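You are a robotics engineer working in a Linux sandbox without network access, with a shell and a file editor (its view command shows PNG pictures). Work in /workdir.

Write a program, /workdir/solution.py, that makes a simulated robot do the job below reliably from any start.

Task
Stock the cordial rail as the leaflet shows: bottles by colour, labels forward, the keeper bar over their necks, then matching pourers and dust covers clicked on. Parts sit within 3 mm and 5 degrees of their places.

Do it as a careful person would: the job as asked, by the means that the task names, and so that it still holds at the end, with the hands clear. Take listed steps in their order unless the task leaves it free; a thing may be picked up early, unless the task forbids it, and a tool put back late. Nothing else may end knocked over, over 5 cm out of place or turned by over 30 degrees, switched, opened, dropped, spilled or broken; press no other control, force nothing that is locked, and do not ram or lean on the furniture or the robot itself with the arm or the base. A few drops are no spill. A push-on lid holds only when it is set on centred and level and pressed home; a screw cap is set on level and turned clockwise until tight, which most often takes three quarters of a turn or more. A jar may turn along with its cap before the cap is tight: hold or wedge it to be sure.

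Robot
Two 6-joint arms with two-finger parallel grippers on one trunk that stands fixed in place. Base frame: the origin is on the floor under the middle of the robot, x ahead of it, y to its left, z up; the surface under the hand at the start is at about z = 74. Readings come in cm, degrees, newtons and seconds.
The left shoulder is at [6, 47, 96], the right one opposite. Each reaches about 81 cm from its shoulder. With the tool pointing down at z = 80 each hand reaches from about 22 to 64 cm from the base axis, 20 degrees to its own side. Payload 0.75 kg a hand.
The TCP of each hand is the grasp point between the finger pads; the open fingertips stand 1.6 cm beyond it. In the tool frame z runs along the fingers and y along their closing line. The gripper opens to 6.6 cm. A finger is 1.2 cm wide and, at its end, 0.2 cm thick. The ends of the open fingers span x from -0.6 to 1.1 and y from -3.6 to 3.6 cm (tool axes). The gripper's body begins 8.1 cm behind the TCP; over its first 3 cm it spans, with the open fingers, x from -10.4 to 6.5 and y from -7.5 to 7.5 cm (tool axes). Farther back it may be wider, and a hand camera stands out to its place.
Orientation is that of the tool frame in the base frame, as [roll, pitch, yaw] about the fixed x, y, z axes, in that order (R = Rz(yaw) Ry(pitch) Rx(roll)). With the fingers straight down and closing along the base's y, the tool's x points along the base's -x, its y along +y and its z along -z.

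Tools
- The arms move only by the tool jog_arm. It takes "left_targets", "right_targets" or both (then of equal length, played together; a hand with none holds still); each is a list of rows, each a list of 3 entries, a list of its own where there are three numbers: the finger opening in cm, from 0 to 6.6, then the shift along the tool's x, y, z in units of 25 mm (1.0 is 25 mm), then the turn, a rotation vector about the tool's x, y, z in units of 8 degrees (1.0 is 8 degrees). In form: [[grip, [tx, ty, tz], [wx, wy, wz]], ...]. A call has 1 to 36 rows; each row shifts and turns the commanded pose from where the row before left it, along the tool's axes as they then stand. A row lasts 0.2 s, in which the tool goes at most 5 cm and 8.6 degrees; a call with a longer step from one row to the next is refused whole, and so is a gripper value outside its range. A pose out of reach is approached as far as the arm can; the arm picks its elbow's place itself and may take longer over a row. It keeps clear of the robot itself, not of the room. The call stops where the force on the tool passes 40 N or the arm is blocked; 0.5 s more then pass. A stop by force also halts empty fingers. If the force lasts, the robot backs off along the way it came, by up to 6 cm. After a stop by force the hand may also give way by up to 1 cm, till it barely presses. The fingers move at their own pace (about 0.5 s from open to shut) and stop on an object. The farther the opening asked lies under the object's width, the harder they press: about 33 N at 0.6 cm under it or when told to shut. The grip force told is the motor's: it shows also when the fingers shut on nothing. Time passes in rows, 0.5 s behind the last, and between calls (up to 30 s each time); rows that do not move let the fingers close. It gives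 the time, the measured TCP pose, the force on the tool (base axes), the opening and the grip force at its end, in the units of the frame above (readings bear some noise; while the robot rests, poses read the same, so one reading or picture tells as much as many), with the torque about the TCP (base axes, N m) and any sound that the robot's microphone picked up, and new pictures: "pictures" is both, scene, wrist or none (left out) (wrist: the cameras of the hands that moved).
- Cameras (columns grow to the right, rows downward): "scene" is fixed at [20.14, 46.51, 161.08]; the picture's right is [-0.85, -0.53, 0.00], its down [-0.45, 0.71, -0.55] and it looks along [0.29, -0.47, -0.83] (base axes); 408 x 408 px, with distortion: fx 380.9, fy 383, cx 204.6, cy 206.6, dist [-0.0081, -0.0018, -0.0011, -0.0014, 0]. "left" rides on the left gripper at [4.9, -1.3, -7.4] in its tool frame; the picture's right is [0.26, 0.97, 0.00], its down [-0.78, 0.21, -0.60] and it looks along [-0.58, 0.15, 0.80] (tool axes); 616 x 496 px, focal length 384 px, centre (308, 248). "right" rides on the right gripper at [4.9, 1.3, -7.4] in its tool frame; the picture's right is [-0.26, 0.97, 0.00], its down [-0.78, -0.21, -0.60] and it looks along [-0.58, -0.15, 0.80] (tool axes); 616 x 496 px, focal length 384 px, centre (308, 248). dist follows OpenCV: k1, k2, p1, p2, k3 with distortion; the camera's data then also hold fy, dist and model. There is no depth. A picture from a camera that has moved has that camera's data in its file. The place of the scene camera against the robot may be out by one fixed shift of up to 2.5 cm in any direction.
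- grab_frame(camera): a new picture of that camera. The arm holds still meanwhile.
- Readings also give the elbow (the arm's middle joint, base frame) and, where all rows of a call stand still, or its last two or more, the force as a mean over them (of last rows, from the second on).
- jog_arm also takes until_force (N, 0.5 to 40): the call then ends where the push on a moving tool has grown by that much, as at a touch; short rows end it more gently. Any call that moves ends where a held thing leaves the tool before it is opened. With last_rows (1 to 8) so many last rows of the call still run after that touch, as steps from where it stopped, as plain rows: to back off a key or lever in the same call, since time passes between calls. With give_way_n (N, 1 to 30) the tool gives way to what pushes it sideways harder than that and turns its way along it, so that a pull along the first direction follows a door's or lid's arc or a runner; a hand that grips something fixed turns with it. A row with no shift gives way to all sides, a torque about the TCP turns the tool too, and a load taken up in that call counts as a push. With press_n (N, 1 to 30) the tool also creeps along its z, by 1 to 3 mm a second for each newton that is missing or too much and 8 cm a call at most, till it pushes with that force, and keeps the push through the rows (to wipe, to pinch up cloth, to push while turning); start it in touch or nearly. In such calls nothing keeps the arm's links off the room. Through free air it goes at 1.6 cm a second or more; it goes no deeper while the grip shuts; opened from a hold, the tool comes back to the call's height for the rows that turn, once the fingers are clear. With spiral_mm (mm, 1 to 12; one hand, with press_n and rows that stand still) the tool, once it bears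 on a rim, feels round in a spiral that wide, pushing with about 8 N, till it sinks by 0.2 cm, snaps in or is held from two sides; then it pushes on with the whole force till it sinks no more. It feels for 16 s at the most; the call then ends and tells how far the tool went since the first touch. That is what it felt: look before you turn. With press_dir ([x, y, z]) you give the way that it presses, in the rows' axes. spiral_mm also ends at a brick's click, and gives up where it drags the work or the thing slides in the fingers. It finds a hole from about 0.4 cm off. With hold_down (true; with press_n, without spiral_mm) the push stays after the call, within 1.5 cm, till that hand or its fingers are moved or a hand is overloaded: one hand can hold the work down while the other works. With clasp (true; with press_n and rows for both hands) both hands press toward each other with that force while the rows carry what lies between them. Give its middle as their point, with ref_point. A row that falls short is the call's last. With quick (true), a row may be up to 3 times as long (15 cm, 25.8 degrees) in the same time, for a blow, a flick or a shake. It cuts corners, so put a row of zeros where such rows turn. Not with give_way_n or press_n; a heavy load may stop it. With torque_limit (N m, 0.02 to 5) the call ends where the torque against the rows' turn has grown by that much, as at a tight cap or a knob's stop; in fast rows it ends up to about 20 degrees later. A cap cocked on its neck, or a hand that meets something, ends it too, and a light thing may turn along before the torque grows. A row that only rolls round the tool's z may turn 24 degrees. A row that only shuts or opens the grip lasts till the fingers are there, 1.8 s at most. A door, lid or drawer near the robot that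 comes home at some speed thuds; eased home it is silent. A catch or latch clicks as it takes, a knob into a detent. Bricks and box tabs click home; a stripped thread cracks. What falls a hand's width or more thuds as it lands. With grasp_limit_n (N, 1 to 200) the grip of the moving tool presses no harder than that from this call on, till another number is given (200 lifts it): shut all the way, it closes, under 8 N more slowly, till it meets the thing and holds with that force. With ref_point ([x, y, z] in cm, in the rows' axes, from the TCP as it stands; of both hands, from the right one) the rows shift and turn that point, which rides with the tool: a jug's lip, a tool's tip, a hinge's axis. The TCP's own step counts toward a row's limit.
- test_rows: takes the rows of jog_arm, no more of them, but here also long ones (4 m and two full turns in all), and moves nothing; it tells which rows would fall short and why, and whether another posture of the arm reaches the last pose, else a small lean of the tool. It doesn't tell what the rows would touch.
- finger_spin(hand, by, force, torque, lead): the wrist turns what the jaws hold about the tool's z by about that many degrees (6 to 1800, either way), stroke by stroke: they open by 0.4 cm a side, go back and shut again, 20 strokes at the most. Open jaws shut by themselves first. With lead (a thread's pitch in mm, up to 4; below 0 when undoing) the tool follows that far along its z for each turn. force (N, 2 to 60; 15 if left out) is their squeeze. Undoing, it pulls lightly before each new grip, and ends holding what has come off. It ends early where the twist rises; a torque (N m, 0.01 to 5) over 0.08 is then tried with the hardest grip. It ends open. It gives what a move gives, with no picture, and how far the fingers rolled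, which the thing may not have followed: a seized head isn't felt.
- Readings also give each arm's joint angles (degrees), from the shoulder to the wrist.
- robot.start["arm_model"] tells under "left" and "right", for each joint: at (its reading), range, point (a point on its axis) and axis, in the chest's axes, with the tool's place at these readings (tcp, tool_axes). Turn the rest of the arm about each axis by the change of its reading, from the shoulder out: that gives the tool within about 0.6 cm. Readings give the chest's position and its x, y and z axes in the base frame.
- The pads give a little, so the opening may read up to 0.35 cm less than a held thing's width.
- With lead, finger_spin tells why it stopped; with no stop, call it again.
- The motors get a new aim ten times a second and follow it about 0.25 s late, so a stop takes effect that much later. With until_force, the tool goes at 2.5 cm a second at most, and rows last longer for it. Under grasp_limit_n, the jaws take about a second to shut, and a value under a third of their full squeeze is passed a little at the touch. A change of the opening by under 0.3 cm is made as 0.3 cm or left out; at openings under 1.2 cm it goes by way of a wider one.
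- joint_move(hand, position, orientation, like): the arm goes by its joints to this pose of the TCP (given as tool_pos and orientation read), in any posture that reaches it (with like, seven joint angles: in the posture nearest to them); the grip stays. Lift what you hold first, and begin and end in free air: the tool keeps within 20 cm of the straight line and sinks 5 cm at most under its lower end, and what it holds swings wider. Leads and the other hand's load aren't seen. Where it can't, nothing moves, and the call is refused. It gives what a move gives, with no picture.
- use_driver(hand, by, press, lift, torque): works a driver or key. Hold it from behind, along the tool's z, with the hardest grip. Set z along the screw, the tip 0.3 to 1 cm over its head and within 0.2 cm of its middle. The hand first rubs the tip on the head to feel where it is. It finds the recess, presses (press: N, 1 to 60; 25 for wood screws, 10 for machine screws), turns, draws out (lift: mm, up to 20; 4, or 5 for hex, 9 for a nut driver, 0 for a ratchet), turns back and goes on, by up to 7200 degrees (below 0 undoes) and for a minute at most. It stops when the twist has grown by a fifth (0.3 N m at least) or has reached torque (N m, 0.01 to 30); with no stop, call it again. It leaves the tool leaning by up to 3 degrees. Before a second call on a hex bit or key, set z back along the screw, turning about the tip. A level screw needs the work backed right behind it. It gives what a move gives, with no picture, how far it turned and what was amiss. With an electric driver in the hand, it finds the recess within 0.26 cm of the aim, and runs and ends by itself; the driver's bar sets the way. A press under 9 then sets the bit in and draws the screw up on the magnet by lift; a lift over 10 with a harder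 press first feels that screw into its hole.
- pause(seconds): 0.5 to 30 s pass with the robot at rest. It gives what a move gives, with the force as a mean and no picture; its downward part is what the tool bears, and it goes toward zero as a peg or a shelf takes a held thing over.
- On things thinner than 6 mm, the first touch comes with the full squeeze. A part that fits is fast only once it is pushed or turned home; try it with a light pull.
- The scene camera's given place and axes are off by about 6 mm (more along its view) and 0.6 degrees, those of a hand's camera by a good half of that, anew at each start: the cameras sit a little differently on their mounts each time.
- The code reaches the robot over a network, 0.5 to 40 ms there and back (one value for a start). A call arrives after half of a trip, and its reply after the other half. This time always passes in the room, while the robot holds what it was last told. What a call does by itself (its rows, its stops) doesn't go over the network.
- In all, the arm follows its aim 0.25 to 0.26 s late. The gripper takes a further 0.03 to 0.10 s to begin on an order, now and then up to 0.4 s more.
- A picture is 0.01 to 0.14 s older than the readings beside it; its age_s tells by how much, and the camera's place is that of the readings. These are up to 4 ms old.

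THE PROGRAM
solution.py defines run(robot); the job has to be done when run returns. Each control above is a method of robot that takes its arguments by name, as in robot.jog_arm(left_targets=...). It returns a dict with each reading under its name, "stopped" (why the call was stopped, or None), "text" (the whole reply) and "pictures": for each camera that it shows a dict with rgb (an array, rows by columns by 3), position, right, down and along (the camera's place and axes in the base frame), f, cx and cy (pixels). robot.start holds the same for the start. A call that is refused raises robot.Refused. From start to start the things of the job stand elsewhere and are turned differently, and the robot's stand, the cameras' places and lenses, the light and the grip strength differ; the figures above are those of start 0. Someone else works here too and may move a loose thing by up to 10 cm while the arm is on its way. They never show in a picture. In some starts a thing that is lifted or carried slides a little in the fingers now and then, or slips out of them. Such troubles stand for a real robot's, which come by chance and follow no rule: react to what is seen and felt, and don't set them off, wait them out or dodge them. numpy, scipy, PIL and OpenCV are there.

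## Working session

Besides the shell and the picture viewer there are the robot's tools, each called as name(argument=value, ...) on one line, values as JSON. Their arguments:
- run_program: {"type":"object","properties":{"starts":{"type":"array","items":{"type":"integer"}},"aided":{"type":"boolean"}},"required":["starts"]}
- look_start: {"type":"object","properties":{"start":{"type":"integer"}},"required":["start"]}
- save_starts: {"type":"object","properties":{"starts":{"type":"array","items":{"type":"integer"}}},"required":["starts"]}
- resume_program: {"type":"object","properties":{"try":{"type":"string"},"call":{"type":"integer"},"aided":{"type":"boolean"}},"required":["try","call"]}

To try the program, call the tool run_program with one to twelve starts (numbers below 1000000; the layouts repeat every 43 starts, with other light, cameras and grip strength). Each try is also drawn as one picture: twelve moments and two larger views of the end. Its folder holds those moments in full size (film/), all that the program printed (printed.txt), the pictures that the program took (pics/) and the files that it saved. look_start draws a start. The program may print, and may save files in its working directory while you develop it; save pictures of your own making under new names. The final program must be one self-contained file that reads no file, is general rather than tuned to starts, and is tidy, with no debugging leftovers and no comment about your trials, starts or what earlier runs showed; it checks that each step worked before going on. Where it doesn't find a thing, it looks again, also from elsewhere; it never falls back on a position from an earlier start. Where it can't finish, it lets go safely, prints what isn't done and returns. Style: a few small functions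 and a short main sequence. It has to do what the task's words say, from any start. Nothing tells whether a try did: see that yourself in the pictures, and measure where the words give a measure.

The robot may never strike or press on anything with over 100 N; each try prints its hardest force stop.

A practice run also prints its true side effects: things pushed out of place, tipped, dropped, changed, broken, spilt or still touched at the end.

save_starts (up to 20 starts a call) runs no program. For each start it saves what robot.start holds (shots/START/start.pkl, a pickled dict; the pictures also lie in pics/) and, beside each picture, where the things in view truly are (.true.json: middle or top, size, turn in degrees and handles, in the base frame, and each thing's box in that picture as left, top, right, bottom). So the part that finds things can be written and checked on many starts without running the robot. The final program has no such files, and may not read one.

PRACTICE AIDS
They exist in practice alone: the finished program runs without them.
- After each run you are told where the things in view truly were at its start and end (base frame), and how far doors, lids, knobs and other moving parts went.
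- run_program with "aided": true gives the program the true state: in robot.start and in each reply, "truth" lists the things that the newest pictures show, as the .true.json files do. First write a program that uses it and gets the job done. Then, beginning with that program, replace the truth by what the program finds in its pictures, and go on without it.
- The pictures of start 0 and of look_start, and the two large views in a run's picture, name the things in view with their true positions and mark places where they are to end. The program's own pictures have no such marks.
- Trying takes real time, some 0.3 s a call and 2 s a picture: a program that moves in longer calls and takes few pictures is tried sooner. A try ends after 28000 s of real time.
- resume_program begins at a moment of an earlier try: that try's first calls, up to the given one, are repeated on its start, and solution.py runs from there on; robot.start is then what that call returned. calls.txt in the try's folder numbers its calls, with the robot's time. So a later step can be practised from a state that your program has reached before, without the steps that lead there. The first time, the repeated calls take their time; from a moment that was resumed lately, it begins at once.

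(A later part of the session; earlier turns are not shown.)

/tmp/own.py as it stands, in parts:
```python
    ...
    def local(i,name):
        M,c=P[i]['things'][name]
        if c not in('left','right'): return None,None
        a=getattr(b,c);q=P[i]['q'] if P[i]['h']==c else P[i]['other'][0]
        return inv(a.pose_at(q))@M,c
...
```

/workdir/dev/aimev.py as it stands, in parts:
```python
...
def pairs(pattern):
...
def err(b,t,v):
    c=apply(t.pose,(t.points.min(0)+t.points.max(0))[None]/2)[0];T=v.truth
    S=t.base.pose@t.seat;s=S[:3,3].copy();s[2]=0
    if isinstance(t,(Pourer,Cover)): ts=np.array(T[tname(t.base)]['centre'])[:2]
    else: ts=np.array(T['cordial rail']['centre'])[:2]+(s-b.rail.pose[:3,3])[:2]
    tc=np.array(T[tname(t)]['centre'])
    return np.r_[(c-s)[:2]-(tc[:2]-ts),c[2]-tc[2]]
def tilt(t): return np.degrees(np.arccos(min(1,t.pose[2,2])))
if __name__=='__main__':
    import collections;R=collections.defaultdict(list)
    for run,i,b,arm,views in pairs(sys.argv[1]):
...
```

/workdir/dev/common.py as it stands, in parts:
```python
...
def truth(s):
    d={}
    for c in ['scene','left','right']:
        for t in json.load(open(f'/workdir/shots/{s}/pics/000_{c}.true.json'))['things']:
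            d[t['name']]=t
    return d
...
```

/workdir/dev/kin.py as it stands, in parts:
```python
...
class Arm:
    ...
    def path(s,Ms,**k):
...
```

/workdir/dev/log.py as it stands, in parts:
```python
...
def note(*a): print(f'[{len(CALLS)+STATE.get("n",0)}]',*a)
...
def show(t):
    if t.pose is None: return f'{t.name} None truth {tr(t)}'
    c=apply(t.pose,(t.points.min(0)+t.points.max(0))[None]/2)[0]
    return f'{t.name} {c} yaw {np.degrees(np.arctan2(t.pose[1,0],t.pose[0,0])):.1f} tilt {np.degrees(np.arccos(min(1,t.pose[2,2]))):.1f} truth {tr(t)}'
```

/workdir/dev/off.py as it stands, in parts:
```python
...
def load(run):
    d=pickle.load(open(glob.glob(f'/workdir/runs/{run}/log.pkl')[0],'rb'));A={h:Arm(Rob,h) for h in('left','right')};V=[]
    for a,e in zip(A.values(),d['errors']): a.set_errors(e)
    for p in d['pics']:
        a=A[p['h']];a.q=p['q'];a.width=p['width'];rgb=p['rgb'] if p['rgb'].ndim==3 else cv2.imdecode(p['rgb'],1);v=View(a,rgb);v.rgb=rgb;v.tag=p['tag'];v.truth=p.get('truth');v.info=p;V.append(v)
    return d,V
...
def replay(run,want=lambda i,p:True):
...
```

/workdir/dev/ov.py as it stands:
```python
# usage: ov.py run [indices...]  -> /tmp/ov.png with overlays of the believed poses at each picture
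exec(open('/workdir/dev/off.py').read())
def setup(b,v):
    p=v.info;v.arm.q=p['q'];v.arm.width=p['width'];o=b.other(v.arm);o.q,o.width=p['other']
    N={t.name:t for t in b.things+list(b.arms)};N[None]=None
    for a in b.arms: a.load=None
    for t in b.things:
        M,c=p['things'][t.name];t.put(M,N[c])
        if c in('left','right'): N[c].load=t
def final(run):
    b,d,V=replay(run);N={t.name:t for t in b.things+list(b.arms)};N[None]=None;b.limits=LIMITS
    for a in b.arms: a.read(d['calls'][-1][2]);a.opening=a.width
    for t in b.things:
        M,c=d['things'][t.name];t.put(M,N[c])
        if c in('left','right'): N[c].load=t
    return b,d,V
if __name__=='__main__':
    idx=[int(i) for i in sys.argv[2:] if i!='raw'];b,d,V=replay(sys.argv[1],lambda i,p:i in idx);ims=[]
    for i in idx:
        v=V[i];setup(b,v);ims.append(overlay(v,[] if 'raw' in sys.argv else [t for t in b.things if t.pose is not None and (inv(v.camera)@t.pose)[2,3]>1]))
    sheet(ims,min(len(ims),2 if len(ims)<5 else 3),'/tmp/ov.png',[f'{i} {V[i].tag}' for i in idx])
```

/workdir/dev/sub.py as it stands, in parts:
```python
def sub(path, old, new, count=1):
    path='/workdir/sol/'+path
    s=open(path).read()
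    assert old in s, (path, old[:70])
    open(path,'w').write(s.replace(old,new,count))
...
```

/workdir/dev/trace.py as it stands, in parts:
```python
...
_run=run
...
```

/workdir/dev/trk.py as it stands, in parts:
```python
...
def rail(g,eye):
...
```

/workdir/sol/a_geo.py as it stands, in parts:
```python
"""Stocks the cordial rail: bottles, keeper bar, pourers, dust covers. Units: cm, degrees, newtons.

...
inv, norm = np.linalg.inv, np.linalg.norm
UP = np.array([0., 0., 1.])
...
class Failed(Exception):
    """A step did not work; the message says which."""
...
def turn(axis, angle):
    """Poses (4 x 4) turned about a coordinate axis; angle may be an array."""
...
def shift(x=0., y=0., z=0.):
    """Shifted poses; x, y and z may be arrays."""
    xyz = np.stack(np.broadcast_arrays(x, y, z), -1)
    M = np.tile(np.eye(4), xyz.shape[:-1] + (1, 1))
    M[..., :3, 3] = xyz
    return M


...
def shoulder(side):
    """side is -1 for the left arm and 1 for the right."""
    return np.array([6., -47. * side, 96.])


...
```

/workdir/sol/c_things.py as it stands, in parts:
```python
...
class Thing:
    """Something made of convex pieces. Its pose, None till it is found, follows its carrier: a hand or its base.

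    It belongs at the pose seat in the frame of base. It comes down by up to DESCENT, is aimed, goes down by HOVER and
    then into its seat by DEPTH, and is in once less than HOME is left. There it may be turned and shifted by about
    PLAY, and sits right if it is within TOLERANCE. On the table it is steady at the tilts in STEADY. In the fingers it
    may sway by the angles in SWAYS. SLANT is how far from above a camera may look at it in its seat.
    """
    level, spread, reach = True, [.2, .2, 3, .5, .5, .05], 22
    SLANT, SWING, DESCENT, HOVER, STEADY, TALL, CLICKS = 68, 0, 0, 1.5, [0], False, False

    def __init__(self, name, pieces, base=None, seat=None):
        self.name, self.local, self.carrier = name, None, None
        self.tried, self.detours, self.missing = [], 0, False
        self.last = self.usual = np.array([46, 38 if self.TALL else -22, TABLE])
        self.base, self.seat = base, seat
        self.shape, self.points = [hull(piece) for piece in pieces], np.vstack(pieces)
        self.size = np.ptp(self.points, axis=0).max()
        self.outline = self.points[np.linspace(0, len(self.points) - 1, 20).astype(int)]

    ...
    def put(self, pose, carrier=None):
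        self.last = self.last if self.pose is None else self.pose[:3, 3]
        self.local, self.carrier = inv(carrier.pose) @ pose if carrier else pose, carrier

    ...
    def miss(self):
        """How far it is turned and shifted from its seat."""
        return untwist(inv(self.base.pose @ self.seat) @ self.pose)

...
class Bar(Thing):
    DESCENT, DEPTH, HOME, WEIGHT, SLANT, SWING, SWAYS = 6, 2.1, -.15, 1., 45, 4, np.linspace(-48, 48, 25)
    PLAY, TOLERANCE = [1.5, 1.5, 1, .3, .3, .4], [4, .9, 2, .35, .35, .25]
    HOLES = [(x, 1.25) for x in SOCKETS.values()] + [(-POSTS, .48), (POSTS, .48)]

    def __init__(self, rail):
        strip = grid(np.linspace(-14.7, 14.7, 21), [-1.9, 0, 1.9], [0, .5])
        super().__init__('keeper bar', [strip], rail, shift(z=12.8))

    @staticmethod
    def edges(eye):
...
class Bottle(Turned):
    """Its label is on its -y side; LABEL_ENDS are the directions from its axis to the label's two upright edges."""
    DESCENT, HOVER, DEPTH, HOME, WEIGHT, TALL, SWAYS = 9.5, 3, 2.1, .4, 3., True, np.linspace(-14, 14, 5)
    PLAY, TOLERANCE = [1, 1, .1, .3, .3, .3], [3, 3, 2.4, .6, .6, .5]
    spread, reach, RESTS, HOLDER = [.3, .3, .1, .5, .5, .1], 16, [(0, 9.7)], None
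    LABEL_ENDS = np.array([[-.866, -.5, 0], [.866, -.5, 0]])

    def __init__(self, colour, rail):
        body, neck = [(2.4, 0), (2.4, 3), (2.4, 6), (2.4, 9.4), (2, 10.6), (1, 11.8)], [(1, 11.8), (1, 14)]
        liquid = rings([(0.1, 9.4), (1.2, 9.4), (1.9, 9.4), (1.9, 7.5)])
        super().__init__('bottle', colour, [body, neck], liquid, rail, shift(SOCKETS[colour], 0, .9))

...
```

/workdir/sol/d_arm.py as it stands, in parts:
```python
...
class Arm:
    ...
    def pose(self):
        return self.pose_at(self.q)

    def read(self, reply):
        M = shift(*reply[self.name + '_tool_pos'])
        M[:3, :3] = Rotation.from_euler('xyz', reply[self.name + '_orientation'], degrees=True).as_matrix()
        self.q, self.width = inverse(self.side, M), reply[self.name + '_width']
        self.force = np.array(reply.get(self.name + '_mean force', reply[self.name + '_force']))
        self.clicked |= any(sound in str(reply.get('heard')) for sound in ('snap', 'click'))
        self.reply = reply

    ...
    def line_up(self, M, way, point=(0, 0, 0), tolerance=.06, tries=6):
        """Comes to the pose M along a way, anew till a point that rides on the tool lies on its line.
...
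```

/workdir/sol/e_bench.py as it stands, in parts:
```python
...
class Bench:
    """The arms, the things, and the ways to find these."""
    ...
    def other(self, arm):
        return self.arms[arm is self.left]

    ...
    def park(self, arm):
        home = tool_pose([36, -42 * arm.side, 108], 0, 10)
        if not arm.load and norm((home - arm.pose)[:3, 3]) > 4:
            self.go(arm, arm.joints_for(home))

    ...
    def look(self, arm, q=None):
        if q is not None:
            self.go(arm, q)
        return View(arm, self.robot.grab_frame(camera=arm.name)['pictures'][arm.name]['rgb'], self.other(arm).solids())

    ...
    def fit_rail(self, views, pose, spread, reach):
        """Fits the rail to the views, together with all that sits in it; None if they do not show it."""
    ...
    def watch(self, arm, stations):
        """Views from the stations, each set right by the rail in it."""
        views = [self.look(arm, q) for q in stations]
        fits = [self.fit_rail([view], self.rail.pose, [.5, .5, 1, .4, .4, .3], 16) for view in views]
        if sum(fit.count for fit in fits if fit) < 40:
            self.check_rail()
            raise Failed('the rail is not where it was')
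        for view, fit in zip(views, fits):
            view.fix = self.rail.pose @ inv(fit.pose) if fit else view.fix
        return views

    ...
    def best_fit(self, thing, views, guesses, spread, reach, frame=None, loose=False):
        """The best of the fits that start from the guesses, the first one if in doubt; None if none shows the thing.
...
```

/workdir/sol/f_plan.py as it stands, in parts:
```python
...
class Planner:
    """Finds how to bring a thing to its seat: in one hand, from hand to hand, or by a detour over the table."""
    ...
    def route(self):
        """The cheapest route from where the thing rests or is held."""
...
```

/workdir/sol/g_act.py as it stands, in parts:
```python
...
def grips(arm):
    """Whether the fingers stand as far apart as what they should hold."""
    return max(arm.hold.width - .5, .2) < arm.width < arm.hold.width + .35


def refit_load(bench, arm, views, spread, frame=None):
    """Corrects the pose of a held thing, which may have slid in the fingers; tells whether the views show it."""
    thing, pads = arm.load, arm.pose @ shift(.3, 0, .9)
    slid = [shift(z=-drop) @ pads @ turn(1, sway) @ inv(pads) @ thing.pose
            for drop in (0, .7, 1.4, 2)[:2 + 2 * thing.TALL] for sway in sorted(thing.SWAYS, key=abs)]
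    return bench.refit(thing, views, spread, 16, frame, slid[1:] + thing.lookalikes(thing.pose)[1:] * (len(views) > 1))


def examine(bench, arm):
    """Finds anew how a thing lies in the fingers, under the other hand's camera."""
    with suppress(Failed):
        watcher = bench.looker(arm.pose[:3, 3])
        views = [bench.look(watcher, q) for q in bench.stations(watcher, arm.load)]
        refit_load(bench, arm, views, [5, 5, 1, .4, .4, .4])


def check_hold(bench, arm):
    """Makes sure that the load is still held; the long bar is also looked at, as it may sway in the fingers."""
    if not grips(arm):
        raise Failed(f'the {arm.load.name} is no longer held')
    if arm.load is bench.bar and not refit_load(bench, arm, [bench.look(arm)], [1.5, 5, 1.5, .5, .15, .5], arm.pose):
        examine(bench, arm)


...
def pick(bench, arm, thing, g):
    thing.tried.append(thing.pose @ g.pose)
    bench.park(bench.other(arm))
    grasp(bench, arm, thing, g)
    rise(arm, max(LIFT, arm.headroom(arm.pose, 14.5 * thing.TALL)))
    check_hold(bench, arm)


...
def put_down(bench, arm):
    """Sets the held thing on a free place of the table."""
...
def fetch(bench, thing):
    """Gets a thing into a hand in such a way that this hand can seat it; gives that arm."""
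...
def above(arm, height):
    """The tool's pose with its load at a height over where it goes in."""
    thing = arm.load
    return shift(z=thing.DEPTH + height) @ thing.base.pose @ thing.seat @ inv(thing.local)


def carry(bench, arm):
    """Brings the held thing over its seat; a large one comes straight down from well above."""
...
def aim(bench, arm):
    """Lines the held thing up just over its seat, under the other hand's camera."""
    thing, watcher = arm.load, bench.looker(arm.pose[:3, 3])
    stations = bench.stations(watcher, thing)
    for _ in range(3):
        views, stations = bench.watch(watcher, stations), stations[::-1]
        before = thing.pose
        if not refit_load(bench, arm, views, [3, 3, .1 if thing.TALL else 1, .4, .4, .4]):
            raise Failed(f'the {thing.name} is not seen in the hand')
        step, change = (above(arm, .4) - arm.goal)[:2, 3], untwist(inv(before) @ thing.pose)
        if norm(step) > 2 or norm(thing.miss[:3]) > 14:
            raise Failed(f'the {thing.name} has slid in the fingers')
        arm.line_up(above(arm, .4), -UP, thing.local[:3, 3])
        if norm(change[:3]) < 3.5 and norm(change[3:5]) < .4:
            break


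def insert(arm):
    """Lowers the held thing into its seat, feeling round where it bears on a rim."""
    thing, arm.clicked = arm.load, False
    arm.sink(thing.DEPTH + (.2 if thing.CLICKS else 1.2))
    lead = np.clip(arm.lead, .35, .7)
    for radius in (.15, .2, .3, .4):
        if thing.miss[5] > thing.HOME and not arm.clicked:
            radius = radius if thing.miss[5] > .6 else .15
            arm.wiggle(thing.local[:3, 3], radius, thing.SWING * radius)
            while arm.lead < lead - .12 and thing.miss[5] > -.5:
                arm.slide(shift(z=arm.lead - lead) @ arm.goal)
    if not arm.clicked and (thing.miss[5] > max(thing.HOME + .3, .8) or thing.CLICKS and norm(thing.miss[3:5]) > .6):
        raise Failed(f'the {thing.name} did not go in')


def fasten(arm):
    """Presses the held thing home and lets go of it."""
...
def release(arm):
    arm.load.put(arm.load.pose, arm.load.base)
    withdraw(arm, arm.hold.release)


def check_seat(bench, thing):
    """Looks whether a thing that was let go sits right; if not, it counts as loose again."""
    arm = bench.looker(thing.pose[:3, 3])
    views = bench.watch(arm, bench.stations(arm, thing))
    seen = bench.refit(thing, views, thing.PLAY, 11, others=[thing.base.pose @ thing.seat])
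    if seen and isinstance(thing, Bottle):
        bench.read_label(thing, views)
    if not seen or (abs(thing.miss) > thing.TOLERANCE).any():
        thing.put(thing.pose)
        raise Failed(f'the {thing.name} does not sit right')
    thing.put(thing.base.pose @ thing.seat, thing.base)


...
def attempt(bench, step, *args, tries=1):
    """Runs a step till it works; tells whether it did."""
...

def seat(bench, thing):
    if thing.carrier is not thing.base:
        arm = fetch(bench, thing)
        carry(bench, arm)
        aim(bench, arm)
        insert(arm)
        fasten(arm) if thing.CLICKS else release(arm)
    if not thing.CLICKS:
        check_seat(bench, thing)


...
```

View /tmp/ov.png

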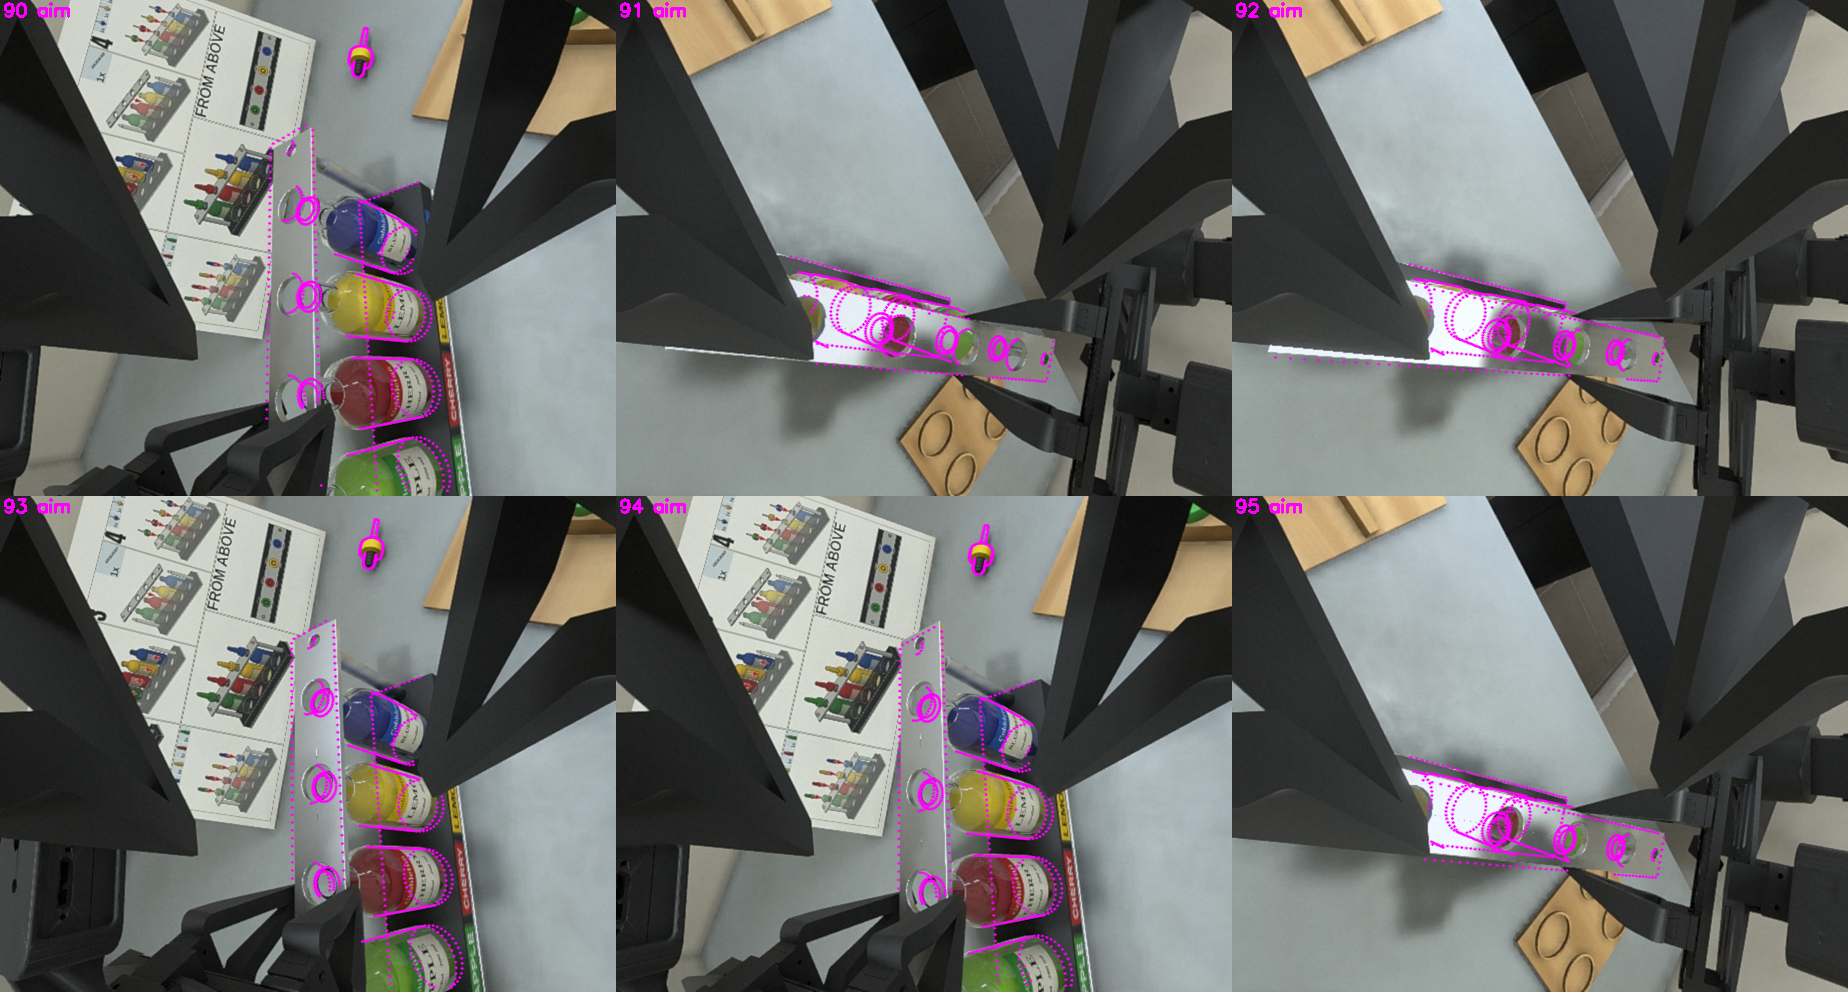

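```bash
cd /workdir && cat > dev/barev.py <<'EOF'
exec(open('/workdir/dev/aimev.py').read().split("if __name__=='__main__':\n    import collections")[0])
import collections
from multiprocessing import Pool
def barpairs(run):
    b,d,V=replay(run,lambda i,p:p['tag']=='aim' and p['things']['keeper bar'][1] in('left','right'));i=0
    while i<len(V)-1:
        if V[i] is not None and V[i+1] is not None and V[i+1].info['call']-V[i].info['call']<=3:
            setup(b,V[i]);setup(b,V[i+1]);arm=b.other(V[i].arm);t=b.bar
            if arm.load is t:
                t.seat=shift(z=12.8);t.seat=t.seat@turn(2,180*(abs(t.miss[2])>90))
                yield i,b,arm,[V[i],V[i+1]]
            i+=2
        else: i+=1
def e3(b,t,v):
    e=err(b,t,v);R=b.rail.pose[:3,:3];T=v.truth
    return np.r_[R.T@e, t.miss[0]]
def job(run):
    out=[]
    for i,b,arm,views in barpairs(run):
        t=b.bar;L=t.local.copy();row=[e3(b,t,views[1])];sh=[]
        for name,anch,spread in VARS:
            for v in views: v.fix=np.eye(4)
            t.local=L.copy()
            fits=[b.fit_rail([v],b.rail.pose,anch,16) for v in views] if anch else [None,None]
            for v,f in zip(views,fits): v.fix=b.rail.pose@inv(f.pose) if f else np.eye(4)
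            f=b.best_fit(t,views,[t.pose],spread,16)
            if f: t.put(f.pose,t.carrier)
            row.append(e3(b,t,views[1]));sh.append(round(f.share,2) if f else 0)
        out.append((run,i,np.array(row),sh,views[1].truth['keeper bar']['tilt']))
    return out
A=[.5,.5,1,.4,.4,.3]
VARS=[('now',A,[3,3,1,.4,.4,.4]),('roll.5',A,[.5,3,1,.4,.4,.4]),('roll.15',A,[.15,3,1,.4,.4,.4]),('tight',[.2,.2,.4,.15,.15,.1],[.15,3,1,.4,.4,.4]),('none',None,[.15,3,1,.4,.4,.4])]
if __name__=='__main__':
    runs=[os.path.basename(p) for p in sorted(glob.glob('/workdir/runs/04[028]_start*'))]
    R=[r for o in Pool(os.cpu_count()).map(job,runs) for r in o]
    for run,i,row,sh,tl in R: print(run,i,*row,sh,tl)
    E=np.array([r[2] for r in R])
    for k,n in enumerate(['hand']+[v[0] for v in VARS]): print(n,'mean',E[:,k].mean(0),'sd',E[:,k].std(0),'max',abs(E[:,k]).max(0))
EOF
nproc; time OMP_NUM_THREADS=1 python3 dev/barev.py
```

```text
2
048_start101 90 [ 0.26  0.09  0.25 -0.1 ] [0.04 0.24 0.24 5.65] [-0.02  0.24  0.1   0.05] [-0.04  0.24  0.08 -0.08] [ 0.05  0.13  0.13 -0.11] [ 0.06  0.11  0.17 -0.11] [0.82, 0.75, 0.75, 0.81, 0.69] 1
048_start101 92 [-0.07  0.33  0.14  0.14] [-0.15  0.39  0.03 -4.64] [-0.25  0.38 -0.07  0.16] [-0.25  0.38 -0.07  0.14] [-0.09  0.22  0.09  0.2 ] [-0.08  0.21  0.08  0.18] [0.71, 0.75, 0.74, 0.78, 0.77] 6
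048_start101 94 [-0.14  0.33  0.05  0.2 ] [-0.12 -0.19  0.64  5.6 ] [-0.14 -0.19  0.43  0.05] [-0.14 -0.19  0.43  0.17] [0.06 0.04 0.17 0.1 ] [0.06 0.06 0.19 0.09] [0.58, 0.67, 0.68, 0.8, 0.81] 1
048_start108 88 [-0.05  0.11  0.37 -0.11] [-0.13 -0.08  0.51  5.48] [-0.11 -0.1   0.32 -0.24] [-0.11 -0.1   0.32 -0.12] [-0.08 -0.06  0.24 -0.14] [ 0.04 -0.06  0.18 -0.19] [0.59, 0.74, 0.72, 0.81, 0.8] 0
048_start109 103 [-0.04 -0.15  0.29  0.  ] [-0.08 -0.12  0.03  0.82] [-0.08 -0.12  0.03  0.42] [-0.08 -0.12  0.03  0.07] [-0.13 -0.09  0.04  0.01] [-0.14  0.07  0.36 -0.01] [0.91, 0.91, 0.91, 0.86, 0.64] 1
048_start22 76 [0.13 0.19 0.25 0.05] [ 0.03 -0.1   0.25  1.51] [ 0.02 -0.1   0.25  0.75] [ 0.03 -0.1   0.25  0.12] [ 0.01 -0.06  0.16  0.1 ] [0.09 0.03 0.09 0.06] [0.92, 0.93, 0.9, 0.9, 0.93] 2
048_start23 90 [-0.09 -0.03  0.16  0.  ] [-0.05  0.02  0.2  -1.47] [-0.06  0.03  0.2  -0.65] [-0.06  0.03  0.19 -0.07] [-0.06  0.01  0.13 -0.08] [-0.06 -0.06 -0.04 -0.04] [0.86, 0.87, 0.85, 0.85, 0.84] 2
048_start66 84 [-0.02 -0.07  0.35  0.22] [0.02 0.03 0.2  0.7 ] [0.02 0.03 0.2  0.52] [0.02 0.03 0.2  0.28] [-0.01  0.02  0.18  0.28] [-0.03  0.05  0.1   0.24] [0.88, 0.88, 0.87, 0.88, 0.88] 1
hand mean [-0.    0.1   0.23  0.05] sd [0.12 0.17 0.1  0.12] max [0.26 0.33 0.37 0.22]
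now mean [-0.06  0.02  0.26  1.71] sd [0.07 0.18 0.2  3.49] max [0.15 0.39 0.64 5.65]
roll.5 mean [-0.08  0.02  0.18  0.13] sd [0.08 0.18 0.15 0.42] max [0.25 0.38 0.43 0.75]
roll.15 mean [-0.08  0.02  0.18  0.06] sd [0.08 0.18 0.15 0.13] max [0.25 0.38 0.43 0.28]
tight mean [-0.03  0.03  0.14  0.05] sd [0.07 0.1  0.06 0.14] max [0.13 0.22 0.24 0.28]
none mean [-0.01  0.05  0.14  0.03] sd [0.08 0.08 0.11 0.13] max [0.14 0.21 0.36 0.24]
real	0m9.572s
user	0m12.836s
sys	0m0.260s
```

```bash
cd /workdir && for r in runs/*; do echo -n "$(basename $r):$(ls $r/pics 2>/dev/null | wc -l)$( [ -f $r/log.pkl ] && echo L) "; done; df -h /workdir | tail -1
```

```text
002_start1:1 005_start3:0L 006_start3:0 007_start24:0 008_start3:0 008_start46:0 009_start1:0 009_start24:0 009_start34:0 010_start10:0L 010_start7:0L 011_start7:0L 012_start10:0 012_start7:0 013_start7:0L 014_start7:0L 015_start7:0L 016_start1:0 016_start7:0 017_start1:0 017_start7:0 018_start13:0L 018_start24:0L 018_start33:0L 019_start13:0L 019_start24:0L 019_start33:0L 020_start0:0L 021_start0:0L 021_start24:0L 022_start0:0L 023_start0:0L 024_start0:0L 025_start0:0L 026_start0:0L 027_start0:0L 028_start0:0L 029_start0:0L 030_start0:0L 031_start0:0L 032_start0:0L 033_start0:0L 034_start0:0L 035_start0:0L 036_start0:0L 036_start13:0L 036_start24:0L 037_start1:0L 037_start10:0L 037_start13:0L 037_start2:0L 037_start24:0L 037_start3:0L 037_start4:0L 037_start5:0L 037_start6:0L 037_start7:0L 037_start8:0L 037_start9:0L 038_start11:0L 038_start12:0L 038_start14:0L 038_start15:0L 038_start16:0L 038_start17:0L 038_start18:0L 038_start19:0L 038_start20:0L 038_start21:0L 038_start22:0L 038_start23:0L 039_start0:0L 040_start25:0L 040_start26:0L 040_start27:0L 040_start28:0L 040_start29:0L 040_start30:0L 040_start31:0L 040_start32:0L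 040_start33:0L 040_start34:0L 040_start35:0L 040_start36:0L 041_start35:0L 042_start37:0L 042_start38:0L 042_start39:0L 042_start40:0L 042_start41:0L 042_start42:0L 042_start43:0L 042_start46:0L 042_start52:0L 042_start72:0L 042_start77:0L 042_start78:0L 043_start52:128L 043_start77:128L 044_start100:314 044_start101:328 044_start102:280 044_start103:322 044_start104:288 044_start105:310 044_start106:302 044_start107:340 044_start108:290 044_start109:584 044_start110:284 044_start111:288 045_start101:0 046_start101:0 047_start101:0 048_start101:238L 048_start108:310L 048_start109:344L 048_start22:294L 048_start23:338L 048_start66:306L /dev/vda        252G  3.3G   78G   5% /
```

```bash
cd /workdir && cat > dev/allev.py <<'EOF'
exec(open('/workdir/dev/aimev.py').read().split("if __name__=='__main__':\n    import collections")[0])
import collections
from multiprocessing import Pool
def job(run):
    out=[]
    for run,i,b,arm,views in pairs(run):
        t=arm.load;L=t.local.copy();R=b.rail.pose[:3,:3]
        try: row=[R.T@err(b,t,views[1])]
        except KeyError: continue
        sh=[]
        for name,anch in VARS:
            for v in views: v.fix=np.eye(4)
            t.local=L.copy()
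            fits=[b.fit_rail([v],b.rail.pose,anch,16) for v in views] if anch else [None,None]
            for v,f in zip(views,fits): v.fix=b.rail.pose@inv(f.pose) if f else np.eye(4)
            spread=[.3 if t is b.bar else 3,3,.1 if t.TALL else 1,.4,.4,.4]
            f=b.best_fit(t,views,[t.pose],spread,16)
            if f: t.put(f.pose,t.carrier)
            row.append(R.T@err(b,t,views[1]));sh.append(round(f.share,2) if f else 0)
        out.append((run,i,type(t).__name__,np.array(row),sh))
    return out
VARS=[('now',[.5,.5,1,.4,.4,.3]),('mid',[.3,.3,.6,.3,.3,.15]),('tight',[.2,.2,.4,.15,.15,.1]),('rot',[.15,.15,.4,.4,.4,.1]),('none',None)]
if __name__=='__main__':
    runs=[os.path.basename(p) for p in sorted(glob.glob('/workdir/runs/04[38]_start*'))]
    R=[r for o in Pool(os.cpu_count()).map(job,runs) for r in o]
    for kind in('Bottle','Bar','Pourer','Cover'):
        E=np.array([r[3] for r in R if r[2]==kind]);S=np.array([r[4] for r in R if r[2]==kind]);print(kind,len(E))
        for k,n in enumerate(['hand']+[v[0] for v in VARS]): print('  ',n.ljust(6),'mean',E[:,k].mean(0),'sd',E[:,k].std(0),'max',abs(E[:,k]).max(0),'rms xy',np.sqrt((E[:,k,:2]**2).sum(1).mean()).round(3),'share',S[:,k-1].mean().round(3) if k else '')
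EOF
time OMP_NUM_THREADS=1 python3 dev/allev.py
```

```text
Bottle 30
   hand   mean [0.04 0.02 0.39] sd [0.12 0.12 0.27] max [0.41 0.23 1.39] rms xy 0.175 share 
   now    mean [-0.03  0.02  0.2 ] sd [0.06 0.08 0.24] max [0.2  0.17 1.39] rms xy 0.111 share 0.617
   mid    mean [-0.03  0.01  0.2 ] sd [0.06 0.08 0.24] max [0.2  0.18 1.39] rms xy 0.108 share 0.619
   tight  mean [-0.04  0.01  0.21] sd [0.06 0.08 0.24] max [0.19 0.19 1.39] rms xy 0.107 share 0.617
   rot    mean [-0.03  0.01  0.21] sd [0.06 0.08 0.24] max [0.18 0.19 1.39] rms xy 0.109 share 0.619
   none   mean [-0.01 -0.04  0.16] sd [0.05 0.09 0.26] max [0.1  0.19 1.39] rms xy 0.107 share 0.605
Bar 8
   hand   mean [-0.    0.1   0.23] sd [0.12 0.17 0.1 ] max [0.26 0.33 0.37] rms xy 0.23 share 
   now    mean [-0.08  0.02  0.18] sd [0.08 0.18 0.15] max [0.25 0.38 0.43] rms xy 0.217 share 0.805
   mid    mean [-0.04  0.03  0.15] sd [0.06 0.12 0.08] max [0.11 0.27 0.28] rms xy 0.145 share 0.821
   tight  mean [-0.03  0.03  0.14] sd [0.07 0.1  0.06] max [0.13 0.22 0.24] rms xy 0.125 share 0.836
   rot    mean [-0.04  0.01  0.15] sd [0.05 0.1  0.07] max [0.1  0.22 0.25] rms xy 0.118 share 0.828
   none   mean [-0.01  0.05  0.15] sd [0.08 0.08 0.11] max [0.14 0.21 0.36] rms xy 0.127 share 0.79
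Pourer 20
   hand   mean [ 0.01 -0.01  0.23] sd [0.13 0.11 0.18] max [0.3  0.28 0.51] rms xy 0.175 share 
   now    mean [-0.    0.    0.11] sd [0.11 0.07 0.06] max [0.22 0.15 0.2 ] rms xy 0.125 share 0.814
   mid    mean [-0.   -0.    0.11] sd [0.1  0.07 0.06] max [0.19 0.15 0.2 ] rms xy 0.119 share 0.816
   tight  mean [-0.   -0.01  0.11] sd [0.09 0.07 0.06] max [0.16 0.15 0.2 ] rms xy 0.114 share 0.818
   rot    mean [-0.   -0.01  0.11] sd [0.09 0.06 0.06] max [0.16 0.15 0.2 ] rms xy 0.108 share 0.814
   none   mean [ 0.01 -0.03  0.03] sd [0.13 0.09 0.09] max [0.33 0.23 0.18] rms xy 0.164 share 0.824
Cover 23
   hand   mean [0.   0.07 0.26] sd [0.12 0.16 0.21] max [0.28 0.45 0.58] rms xy 0.215 share 
   now    mean [-0.01  0.04  0.18] sd [0.07 0.06 0.09] max [0.15 0.2  0.36] rms xy 0.105 share 0.863
   mid    mean [-0.01  0.03  0.16] sd [0.07 0.07 0.09] max [0.15 0.2  0.35] rms xy 0.103 share 0.86
   tight  mean [-0.01  0.03  0.16] sd [0.07 0.07 0.09] max [0.15 0.18 0.33] rms xy 0.099 share 0.863
   rot    mean [-0.01  0.02  0.16] sd [0.07 0.07 0.09] max [0.14 0.18 0.32] rms xy 0.097 share 0.858
   none   mean [ 0.03 -0.01  0.07] sd [0.1  0.1  0.11] max [0.19 0.2  0.34] rms xy 0.141 share 0.86
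real	1m3.501s
user	1m52.173s
sys	0m0.650s
```

```bash
cd /workdir && cp -r sol sol_bak8 && cat dev/sub.py && python3 - <<'EOF'
exec(open('/workdir/dev/sub.py').read())
sub('e_bench.py',"[.5, .5, 1, .4, .4, .3], 16) for view in views]","[.15, .15, .5, .4, .4, .1], 16) for view in views]")
sub('c_things.py',"""    may sway by the angles in SWAYS. SLANT is how far from above a camera may look at it in its seat.
    \"\"\"
    level, spread, reach = True, [.2, .2, 3, .5, .5, .05], 22
""","""    may sway by the angles in SWAYS, and turn by about SLACK. SLANT is how far from above a camera may look at its seat.
    \"\"\"
    level, spread, reach, SLACK = True, [.2, .2, 3, .5, .5, .05], 22, np.array([3, 3, 1])
""")
sub('c_things.py',"self.tried, self.detours, self.missing = [], 0, False","self.tried, self.detours, self.failures, self.missing, self.sits = [], 0, 0, False, False")
sub('c_things.py',"PLAY, TOLERANCE = [1.5, 1.5, 1, .3, .3, .4], [4, .9, 2, .35, .35, .25]","SLACK, PLAY, TOLERANCE = np.array([.3, 3, 1]), [1.5, 1.5, 1, .3, .3, .4], [4, .9, 2, .35, .35, .25]")
sub('c_things.py',"PLAY, TOLERANCE = [1, 1, .1, .3, .3, .3], [3, 3, 2.4, .6, .6, .5]","SLACK, PLAY, TOLERANCE = np.array([3, 3, .1]), [1, 1, .1, .3, .3, .3], [3, 3, 2.4, .6, .6, .5]")
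sub('g_act.py',"refit_load(bench, arm, views, [5, 5, 1, .4, .4, .4])","refit_load(bench, arm, views, [*1.7 * arm.load.SLACK, .4, .4, .4])")
sub('g_act.py',"[3, 3, .1 if thing.TALL else 1, .4, .4, .4]):","[*thing.SLACK, .4, .4, .4]):")
sub('g_act.py',"""def check_hold(bench, arm):
    \"\"\"Makes sure that the load is still held; the long bar is also looked at, as it may sway in the fingers.\"\"\"
    if not grips(arm):
        raise Failed(f'the {arm.load.name} is no longer held')
    if arm.load is bench.bar and not refit_load(bench, arm, [bench.look(arm)], [1.5, 5, 1.5, .5, .15, .5], arm.pose):
""","""def check_hold(bench, arm):
    \"\"\"Makes sure that the load is still held; the long bar is also looked at, as it may sway in the fingers.\"\"\"
    check_grip(arm)
    if arm.load is bench.bar and not refit_load(bench, arm, [bench.look(arm)], [.7, 5, .7, .5, .15, .5], arm.pose):
""")
sub('g_act.py',"""def refit_load(""","""def check_grip(arm):
    if not grips(arm):
        raise Failed(f'the {arm.load.name} is no longer held')


def refit_load(""")
sub('g_act.py',"""        arm.line_up(above(arm, .4), -UP, thing.local[:3, 3])
""","""        arm.line_up(above(arm, .4), -UP, thing.local[:3, 3])
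        check_grip(arm)
""")
sub('g_act.py',"""        if thing.miss[5] > thing.HOME and not arm.clicked:
            radius""","""        if thing.miss[5] > thing.HOME and not arm.clicked:
            check_grip(arm)
            radius""")
sub('g_act.py',"""    if not seen or (abs(thing.miss) > thing.TOLERANCE).any():
""","""    if not seen or (abs(thing.miss) / thing.TOLERANCE).max() > (1.6 if bench.bar.sits else 1):
""")
s=open('/workdir/sol/g_act.py').read()
s=s[:s.index('def seat(bench, thing):')]+'''def make_way(bench, thing):
    """Sets other things out of the hands, and the bar off the rail if a bottle has to go in."""
    bar = bench.bar
    if thing in bench.bottles and bar.pose is not None and bar.carrier not in bench.arms and norm(bar.miss[3:]) < 5:
        bar.put(bar.pose)
        bar.sits, route = False, Planner(bench, bar).route()
        pick(bench, route.arm, bar, route.grasp)
    for arm in bench.arms:
        if arm.load not in (None, thing):
            put_down(bench, arm)


def seat(bench, thing):
    if thing.carrier is not thing.base:
        make_way(bench, thing)
        arm = fetch(bench, thing)
        carry(bench, arm)
        aim(bench, arm)
        insert(arm)
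        fasten(arm) if thing.CLICKS else release(arm)
    if not thing.CLICKS:
        check_seat(bench, thing)
    for bottle in bench.bottles if thing is bench.bar and thing.failures else []:
        bottle.sits = False    # a bar that gave trouble may have turned it


def free_hands(bench):
    make_way(bench, None)
    for arm in bench.arms:
        bench.park(arm)


def next_up(bench):
    """The thing to seat next, if any; after three failures the others of its kind come first.

    The bottles go in such an order that the left arm does not have to reach over those that it has seated.
    """
    bottles = sorted(bench.bottles, key=lambda bottle: -norm((bench.rail.pose @ bottle.seat)[:3, 3] - shoulder(-1)))
    for kind in (bottles, [bench.bar], bench.pourers, bench.covers):
        waiting = [thing for thing in kind if not thing.sits]
        if waiting:
            return min(waiting, key=lambda thing: thing.failures // 3)


def stock(bench):
    """Seats one thing after the other, till all sit or one has failed too often."""
    while (thing := next_up(bench)) and thing.failures < 9:
        thing.sits = attempt(bench, seat, thing)
        thing.failures += not thing.sits
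        if not thing.sits and thing.failures % 3 == 0 and not attempt(bench, free_hands, tries=3):
            break


def run(robot):
    bench = Bench(robot)
    if attempt(bench, Bench.explore, tries=6):
        stock(bench)
    attempt(bench, free_hands, tries=3)
    undone = [thing.name for thing in bench.things if thing.base and not thing.sits]
    print('Not in place: ' + ', '.join(undone) if undone else 'The rail is stocked.')
'''
open('/workdir/sol/g_act.py','w').write(s)
EOF
cat dev/mk.sh dev/final.sh; ls dev; cat dev/z_*.py 2>/dev/null | head -5; cat sol/z_* 2>/dev/null | head -120; python3 --version
```

```text
def sub(path, old, new, count=1):
    path='/workdir/sol/'+path
    s=open(path).read()
    assert old in s, (path, old[:70])
    open(path,'w').write(s.replace(old,new,count))
def between(path, a, b, new):
    path='/workdir/sol/'+path
    s=open(path).read()
    i=s.index(a);j=s.index(b,i) if b else len(s)
    open(path,'w').write(s[:i]+new+s[j:])
#!/bin/bash
cd /workdir; cat sol/[a-y]_*.py dev/log.py "$@" dev/wrap.py > solution.py; python3 -m py_compile solution.py
#!/bin/bash
cd /workdir; cat sol/[a-y]_*.py > solution.py; python3 -m py_compile solution.py
aimev.py
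allev.py
an1.py
barev.py
cal1.py
cal2.py
cal3.py
cal4.py
cal5.py
cal6.py
cal7.py
calls.py
common.py
drift.py
ex_base.py
fin.py
final.sh
fing.py
fr.py
fr2.py
fr3.py
hist.py
kin.py
lab.py
labds.py
layout.py
lg.sh
log.py
mk.sh
mock.py
mv.py
off.py
old
ov.py
prof.py
seatlog.py
sheet.py
st.py
sub.py
t_b1.py
t_b2.py
t_body.py
t_c1.py
t_c2.py
t_c3.py
t_cal.py
t_d1.py
t_e1.py
t_full.py
t_give.py
t_insp.py
t_l1.py
t_res.py
t_servo.py
t_servo2.py
t_servo3.py
t_survey.py
trace.py
trk.py
wrap.py
yaw.py
Python 3.13.15
```

```bash
cd /workdir && cat dev/log.py dev/wrap.py && cat > dev/t_force.py <<'EOF'
_check=check_seat
FORCED=[]
def check_seat(bench,thing):
    if thing is bench.bar: thing.failures=max(thing.failures,1)
    _check(bench,thing)
    if bench.bar.sits and thing is bench.bottles[1] and not FORCED:
        FORCED.append(1);thing.put(thing.pose);raise Failed('forced')
def main(robot):
    _run(robot)
    for t in STATE['b'].things: note('END',show(t))
EOF
bash dev/mk.sh dev/trace.py dev/t_force.py; awk 'length>120{print FILENAME": "FNR}' sol/*.py; rm -rf runs/044_start10[02345678]/pics runs/044_start11*/pics
```

```text
# ---- development logging
wrap=lambda a:(a+180)%360-180
import pickle,time,sys
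np.set_printoptions(precision=2,suppress=True,linewidth=220)
TRUTH={};PICS=[];CALLS=[];STATE={};TAG=['']
def note(*a): print(f'[{len(CALLS)+STATE.get("n",0)}]',*a)
class Spy:
    def __init__(s,r): s.r=r;s.start=r.start;s.Refused=r.Refused;s.keep(r.start)
    def keep(s,rep):
        for t in rep.get('truth') or []:
            o=TRUTH.get(t['name'])
            if o and norm(np.array(o['centre'])-t['centre'])>1.5 and not any(a.load for a in STATE['b'].arms): note('MOVED',t['name'],o['centre'],t['centre'],o['yaw'],t['yaw'],t['tilt'],[a.pose[:3,3] for a in STATE['b'].arms])
            TRUTH[t['name']]=t
    def __getattr__(s,n):
        def f(**k):
            rep=getattr(s.r,n)(**k);s.keep(rep)
            CALLS.append((n,k,{a:b for a,b in rep.items() if a not in('pictures','truth')}))
            if n=='grab_frame':
                b=STATE['b'];arm=getattr(b,k['camera'])
                PICS.append(dict(h=arm.name,q=arm.q,width=arm.width,call=len(CALLS),tag=TAG[0],truth=dict(TRUTH),other=(b.other(arm).q,b.other(arm).width),things={t.name:(t.pose,t.carrier and t.carrier.name) for t in b.things}))
            else:
                snd=[f'{a}: {v}' for a,v in rep.items() if ('sound' in a or 'heard' in a) and v]
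                if rep.get('stopped') or snd: note('!!',rep.get('stopped'),snd)
            return rep
        return f
_Bench=Bench
def Bench(robot):
    b=STATE['b']=_Bench(robot);return b
def dump():
    b=STATE['b'];pickle.dump(dict(pics=PICS,calls=CALLS,errors=[a.errors for a in b.arms],things={t.name:(t.pose,t.carrier and t.carrier.name) for t in b.things}),open('log.pkl','wb'))
def snap(name):
    b=STATE['b'];note('SNAP',name)
    pickle.dump(dict(arms=[(a.errors,a.opening,a.play,a.aim,a.load and a.load.name) for a in b.arms],more=[(a.hold,a.goal,a.trim,a.band) for a in b.arms],things={t.name:(t.local,t.carrier and t.carrier.name) for t in b.things},seats={t.name:t.seat for t in b.things},truth=dict(TRUTH),n=len(CALLS)+STATE.get('n',0)),open(f'snap_{len(CALLS)+STATE.get("n",0)}.pkl','wb'))
def restore(b,path):
    d=pickle.load(open(path,'rb'));N={t.name:t for t in b.things+list(b.arms)};N[None]=None
    for a,(e,o,p,aim,l) in zip(b.arms,d['arms']): a.set_errors(e);a.opening,a.load=o,N[l]
    for n,(l,c) in d['things'].items(): N[n].local,N[n].carrier=l,N[c]
    for n,m in d.get('seats',{}).items(): N[n].seat=m
    for a,x in zip(b.arms,d['arms']): a.rest(x[2])
    for a,x,y in zip(b.arms,d['arms'],d.get('more',[])): a.hold,a.goal,a.trim,a.band=y;a.aim=x[3]
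    TRUTH.update(d['truth']);STATE['n']=d['n']
FR=dict(green='apple',red='cherry',yellow='lemon',blue='blueberry')
def tname(t): return {'rail':'cordial rail','board':'pourer board'}.get(t.name) or (FR[t.colour]+' cordial bottle' if isinstance(t,Bottle) else t.name)
def tr(t):
    x=TRUTH.get(tname(t));return x and (x['centre'],x['yaw'],x['tilt'])
def show(t):
    if t.pose is None: return f'{t.name} None truth {tr(t)}'
    c=apply(t.pose,(t.points.min(0)+t.points.max(0))[None]/2)[0]
    return f'{t.name} {c} yaw {np.degrees(np.arctan2(t.pose[1,0],t.pose[0,0])):.1f} tilt {np.degrees(np.arccos(min(1,t.pose[2,2]))):.1f} truth {tr(t)}'

def run(robot):
    import traceback
    out=sys.stdout;sys.stdout=open('out.txt','w',buffering=1);STATE['t0']=t0=time.time();c0=time.process_time()
    try: main(Spy(robot))
    except Exception as e:
        traceback.print_exc(file=sys.stdout);print('ERR',repr(e)[:200],file=out)
    note('real',round(time.time()-t0),'cpu',round(time.process_time()-c0),'pics',len(PICS));dump()
    sys.stdout.close();sys.stdout=out
    L=open('out.txt').read().splitlines();print('\n'.join(l[:150] for l in L if ' FAIL' in l or 'MOVED' in l)[:900]);print('\n'.join(L[-2:]))
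```

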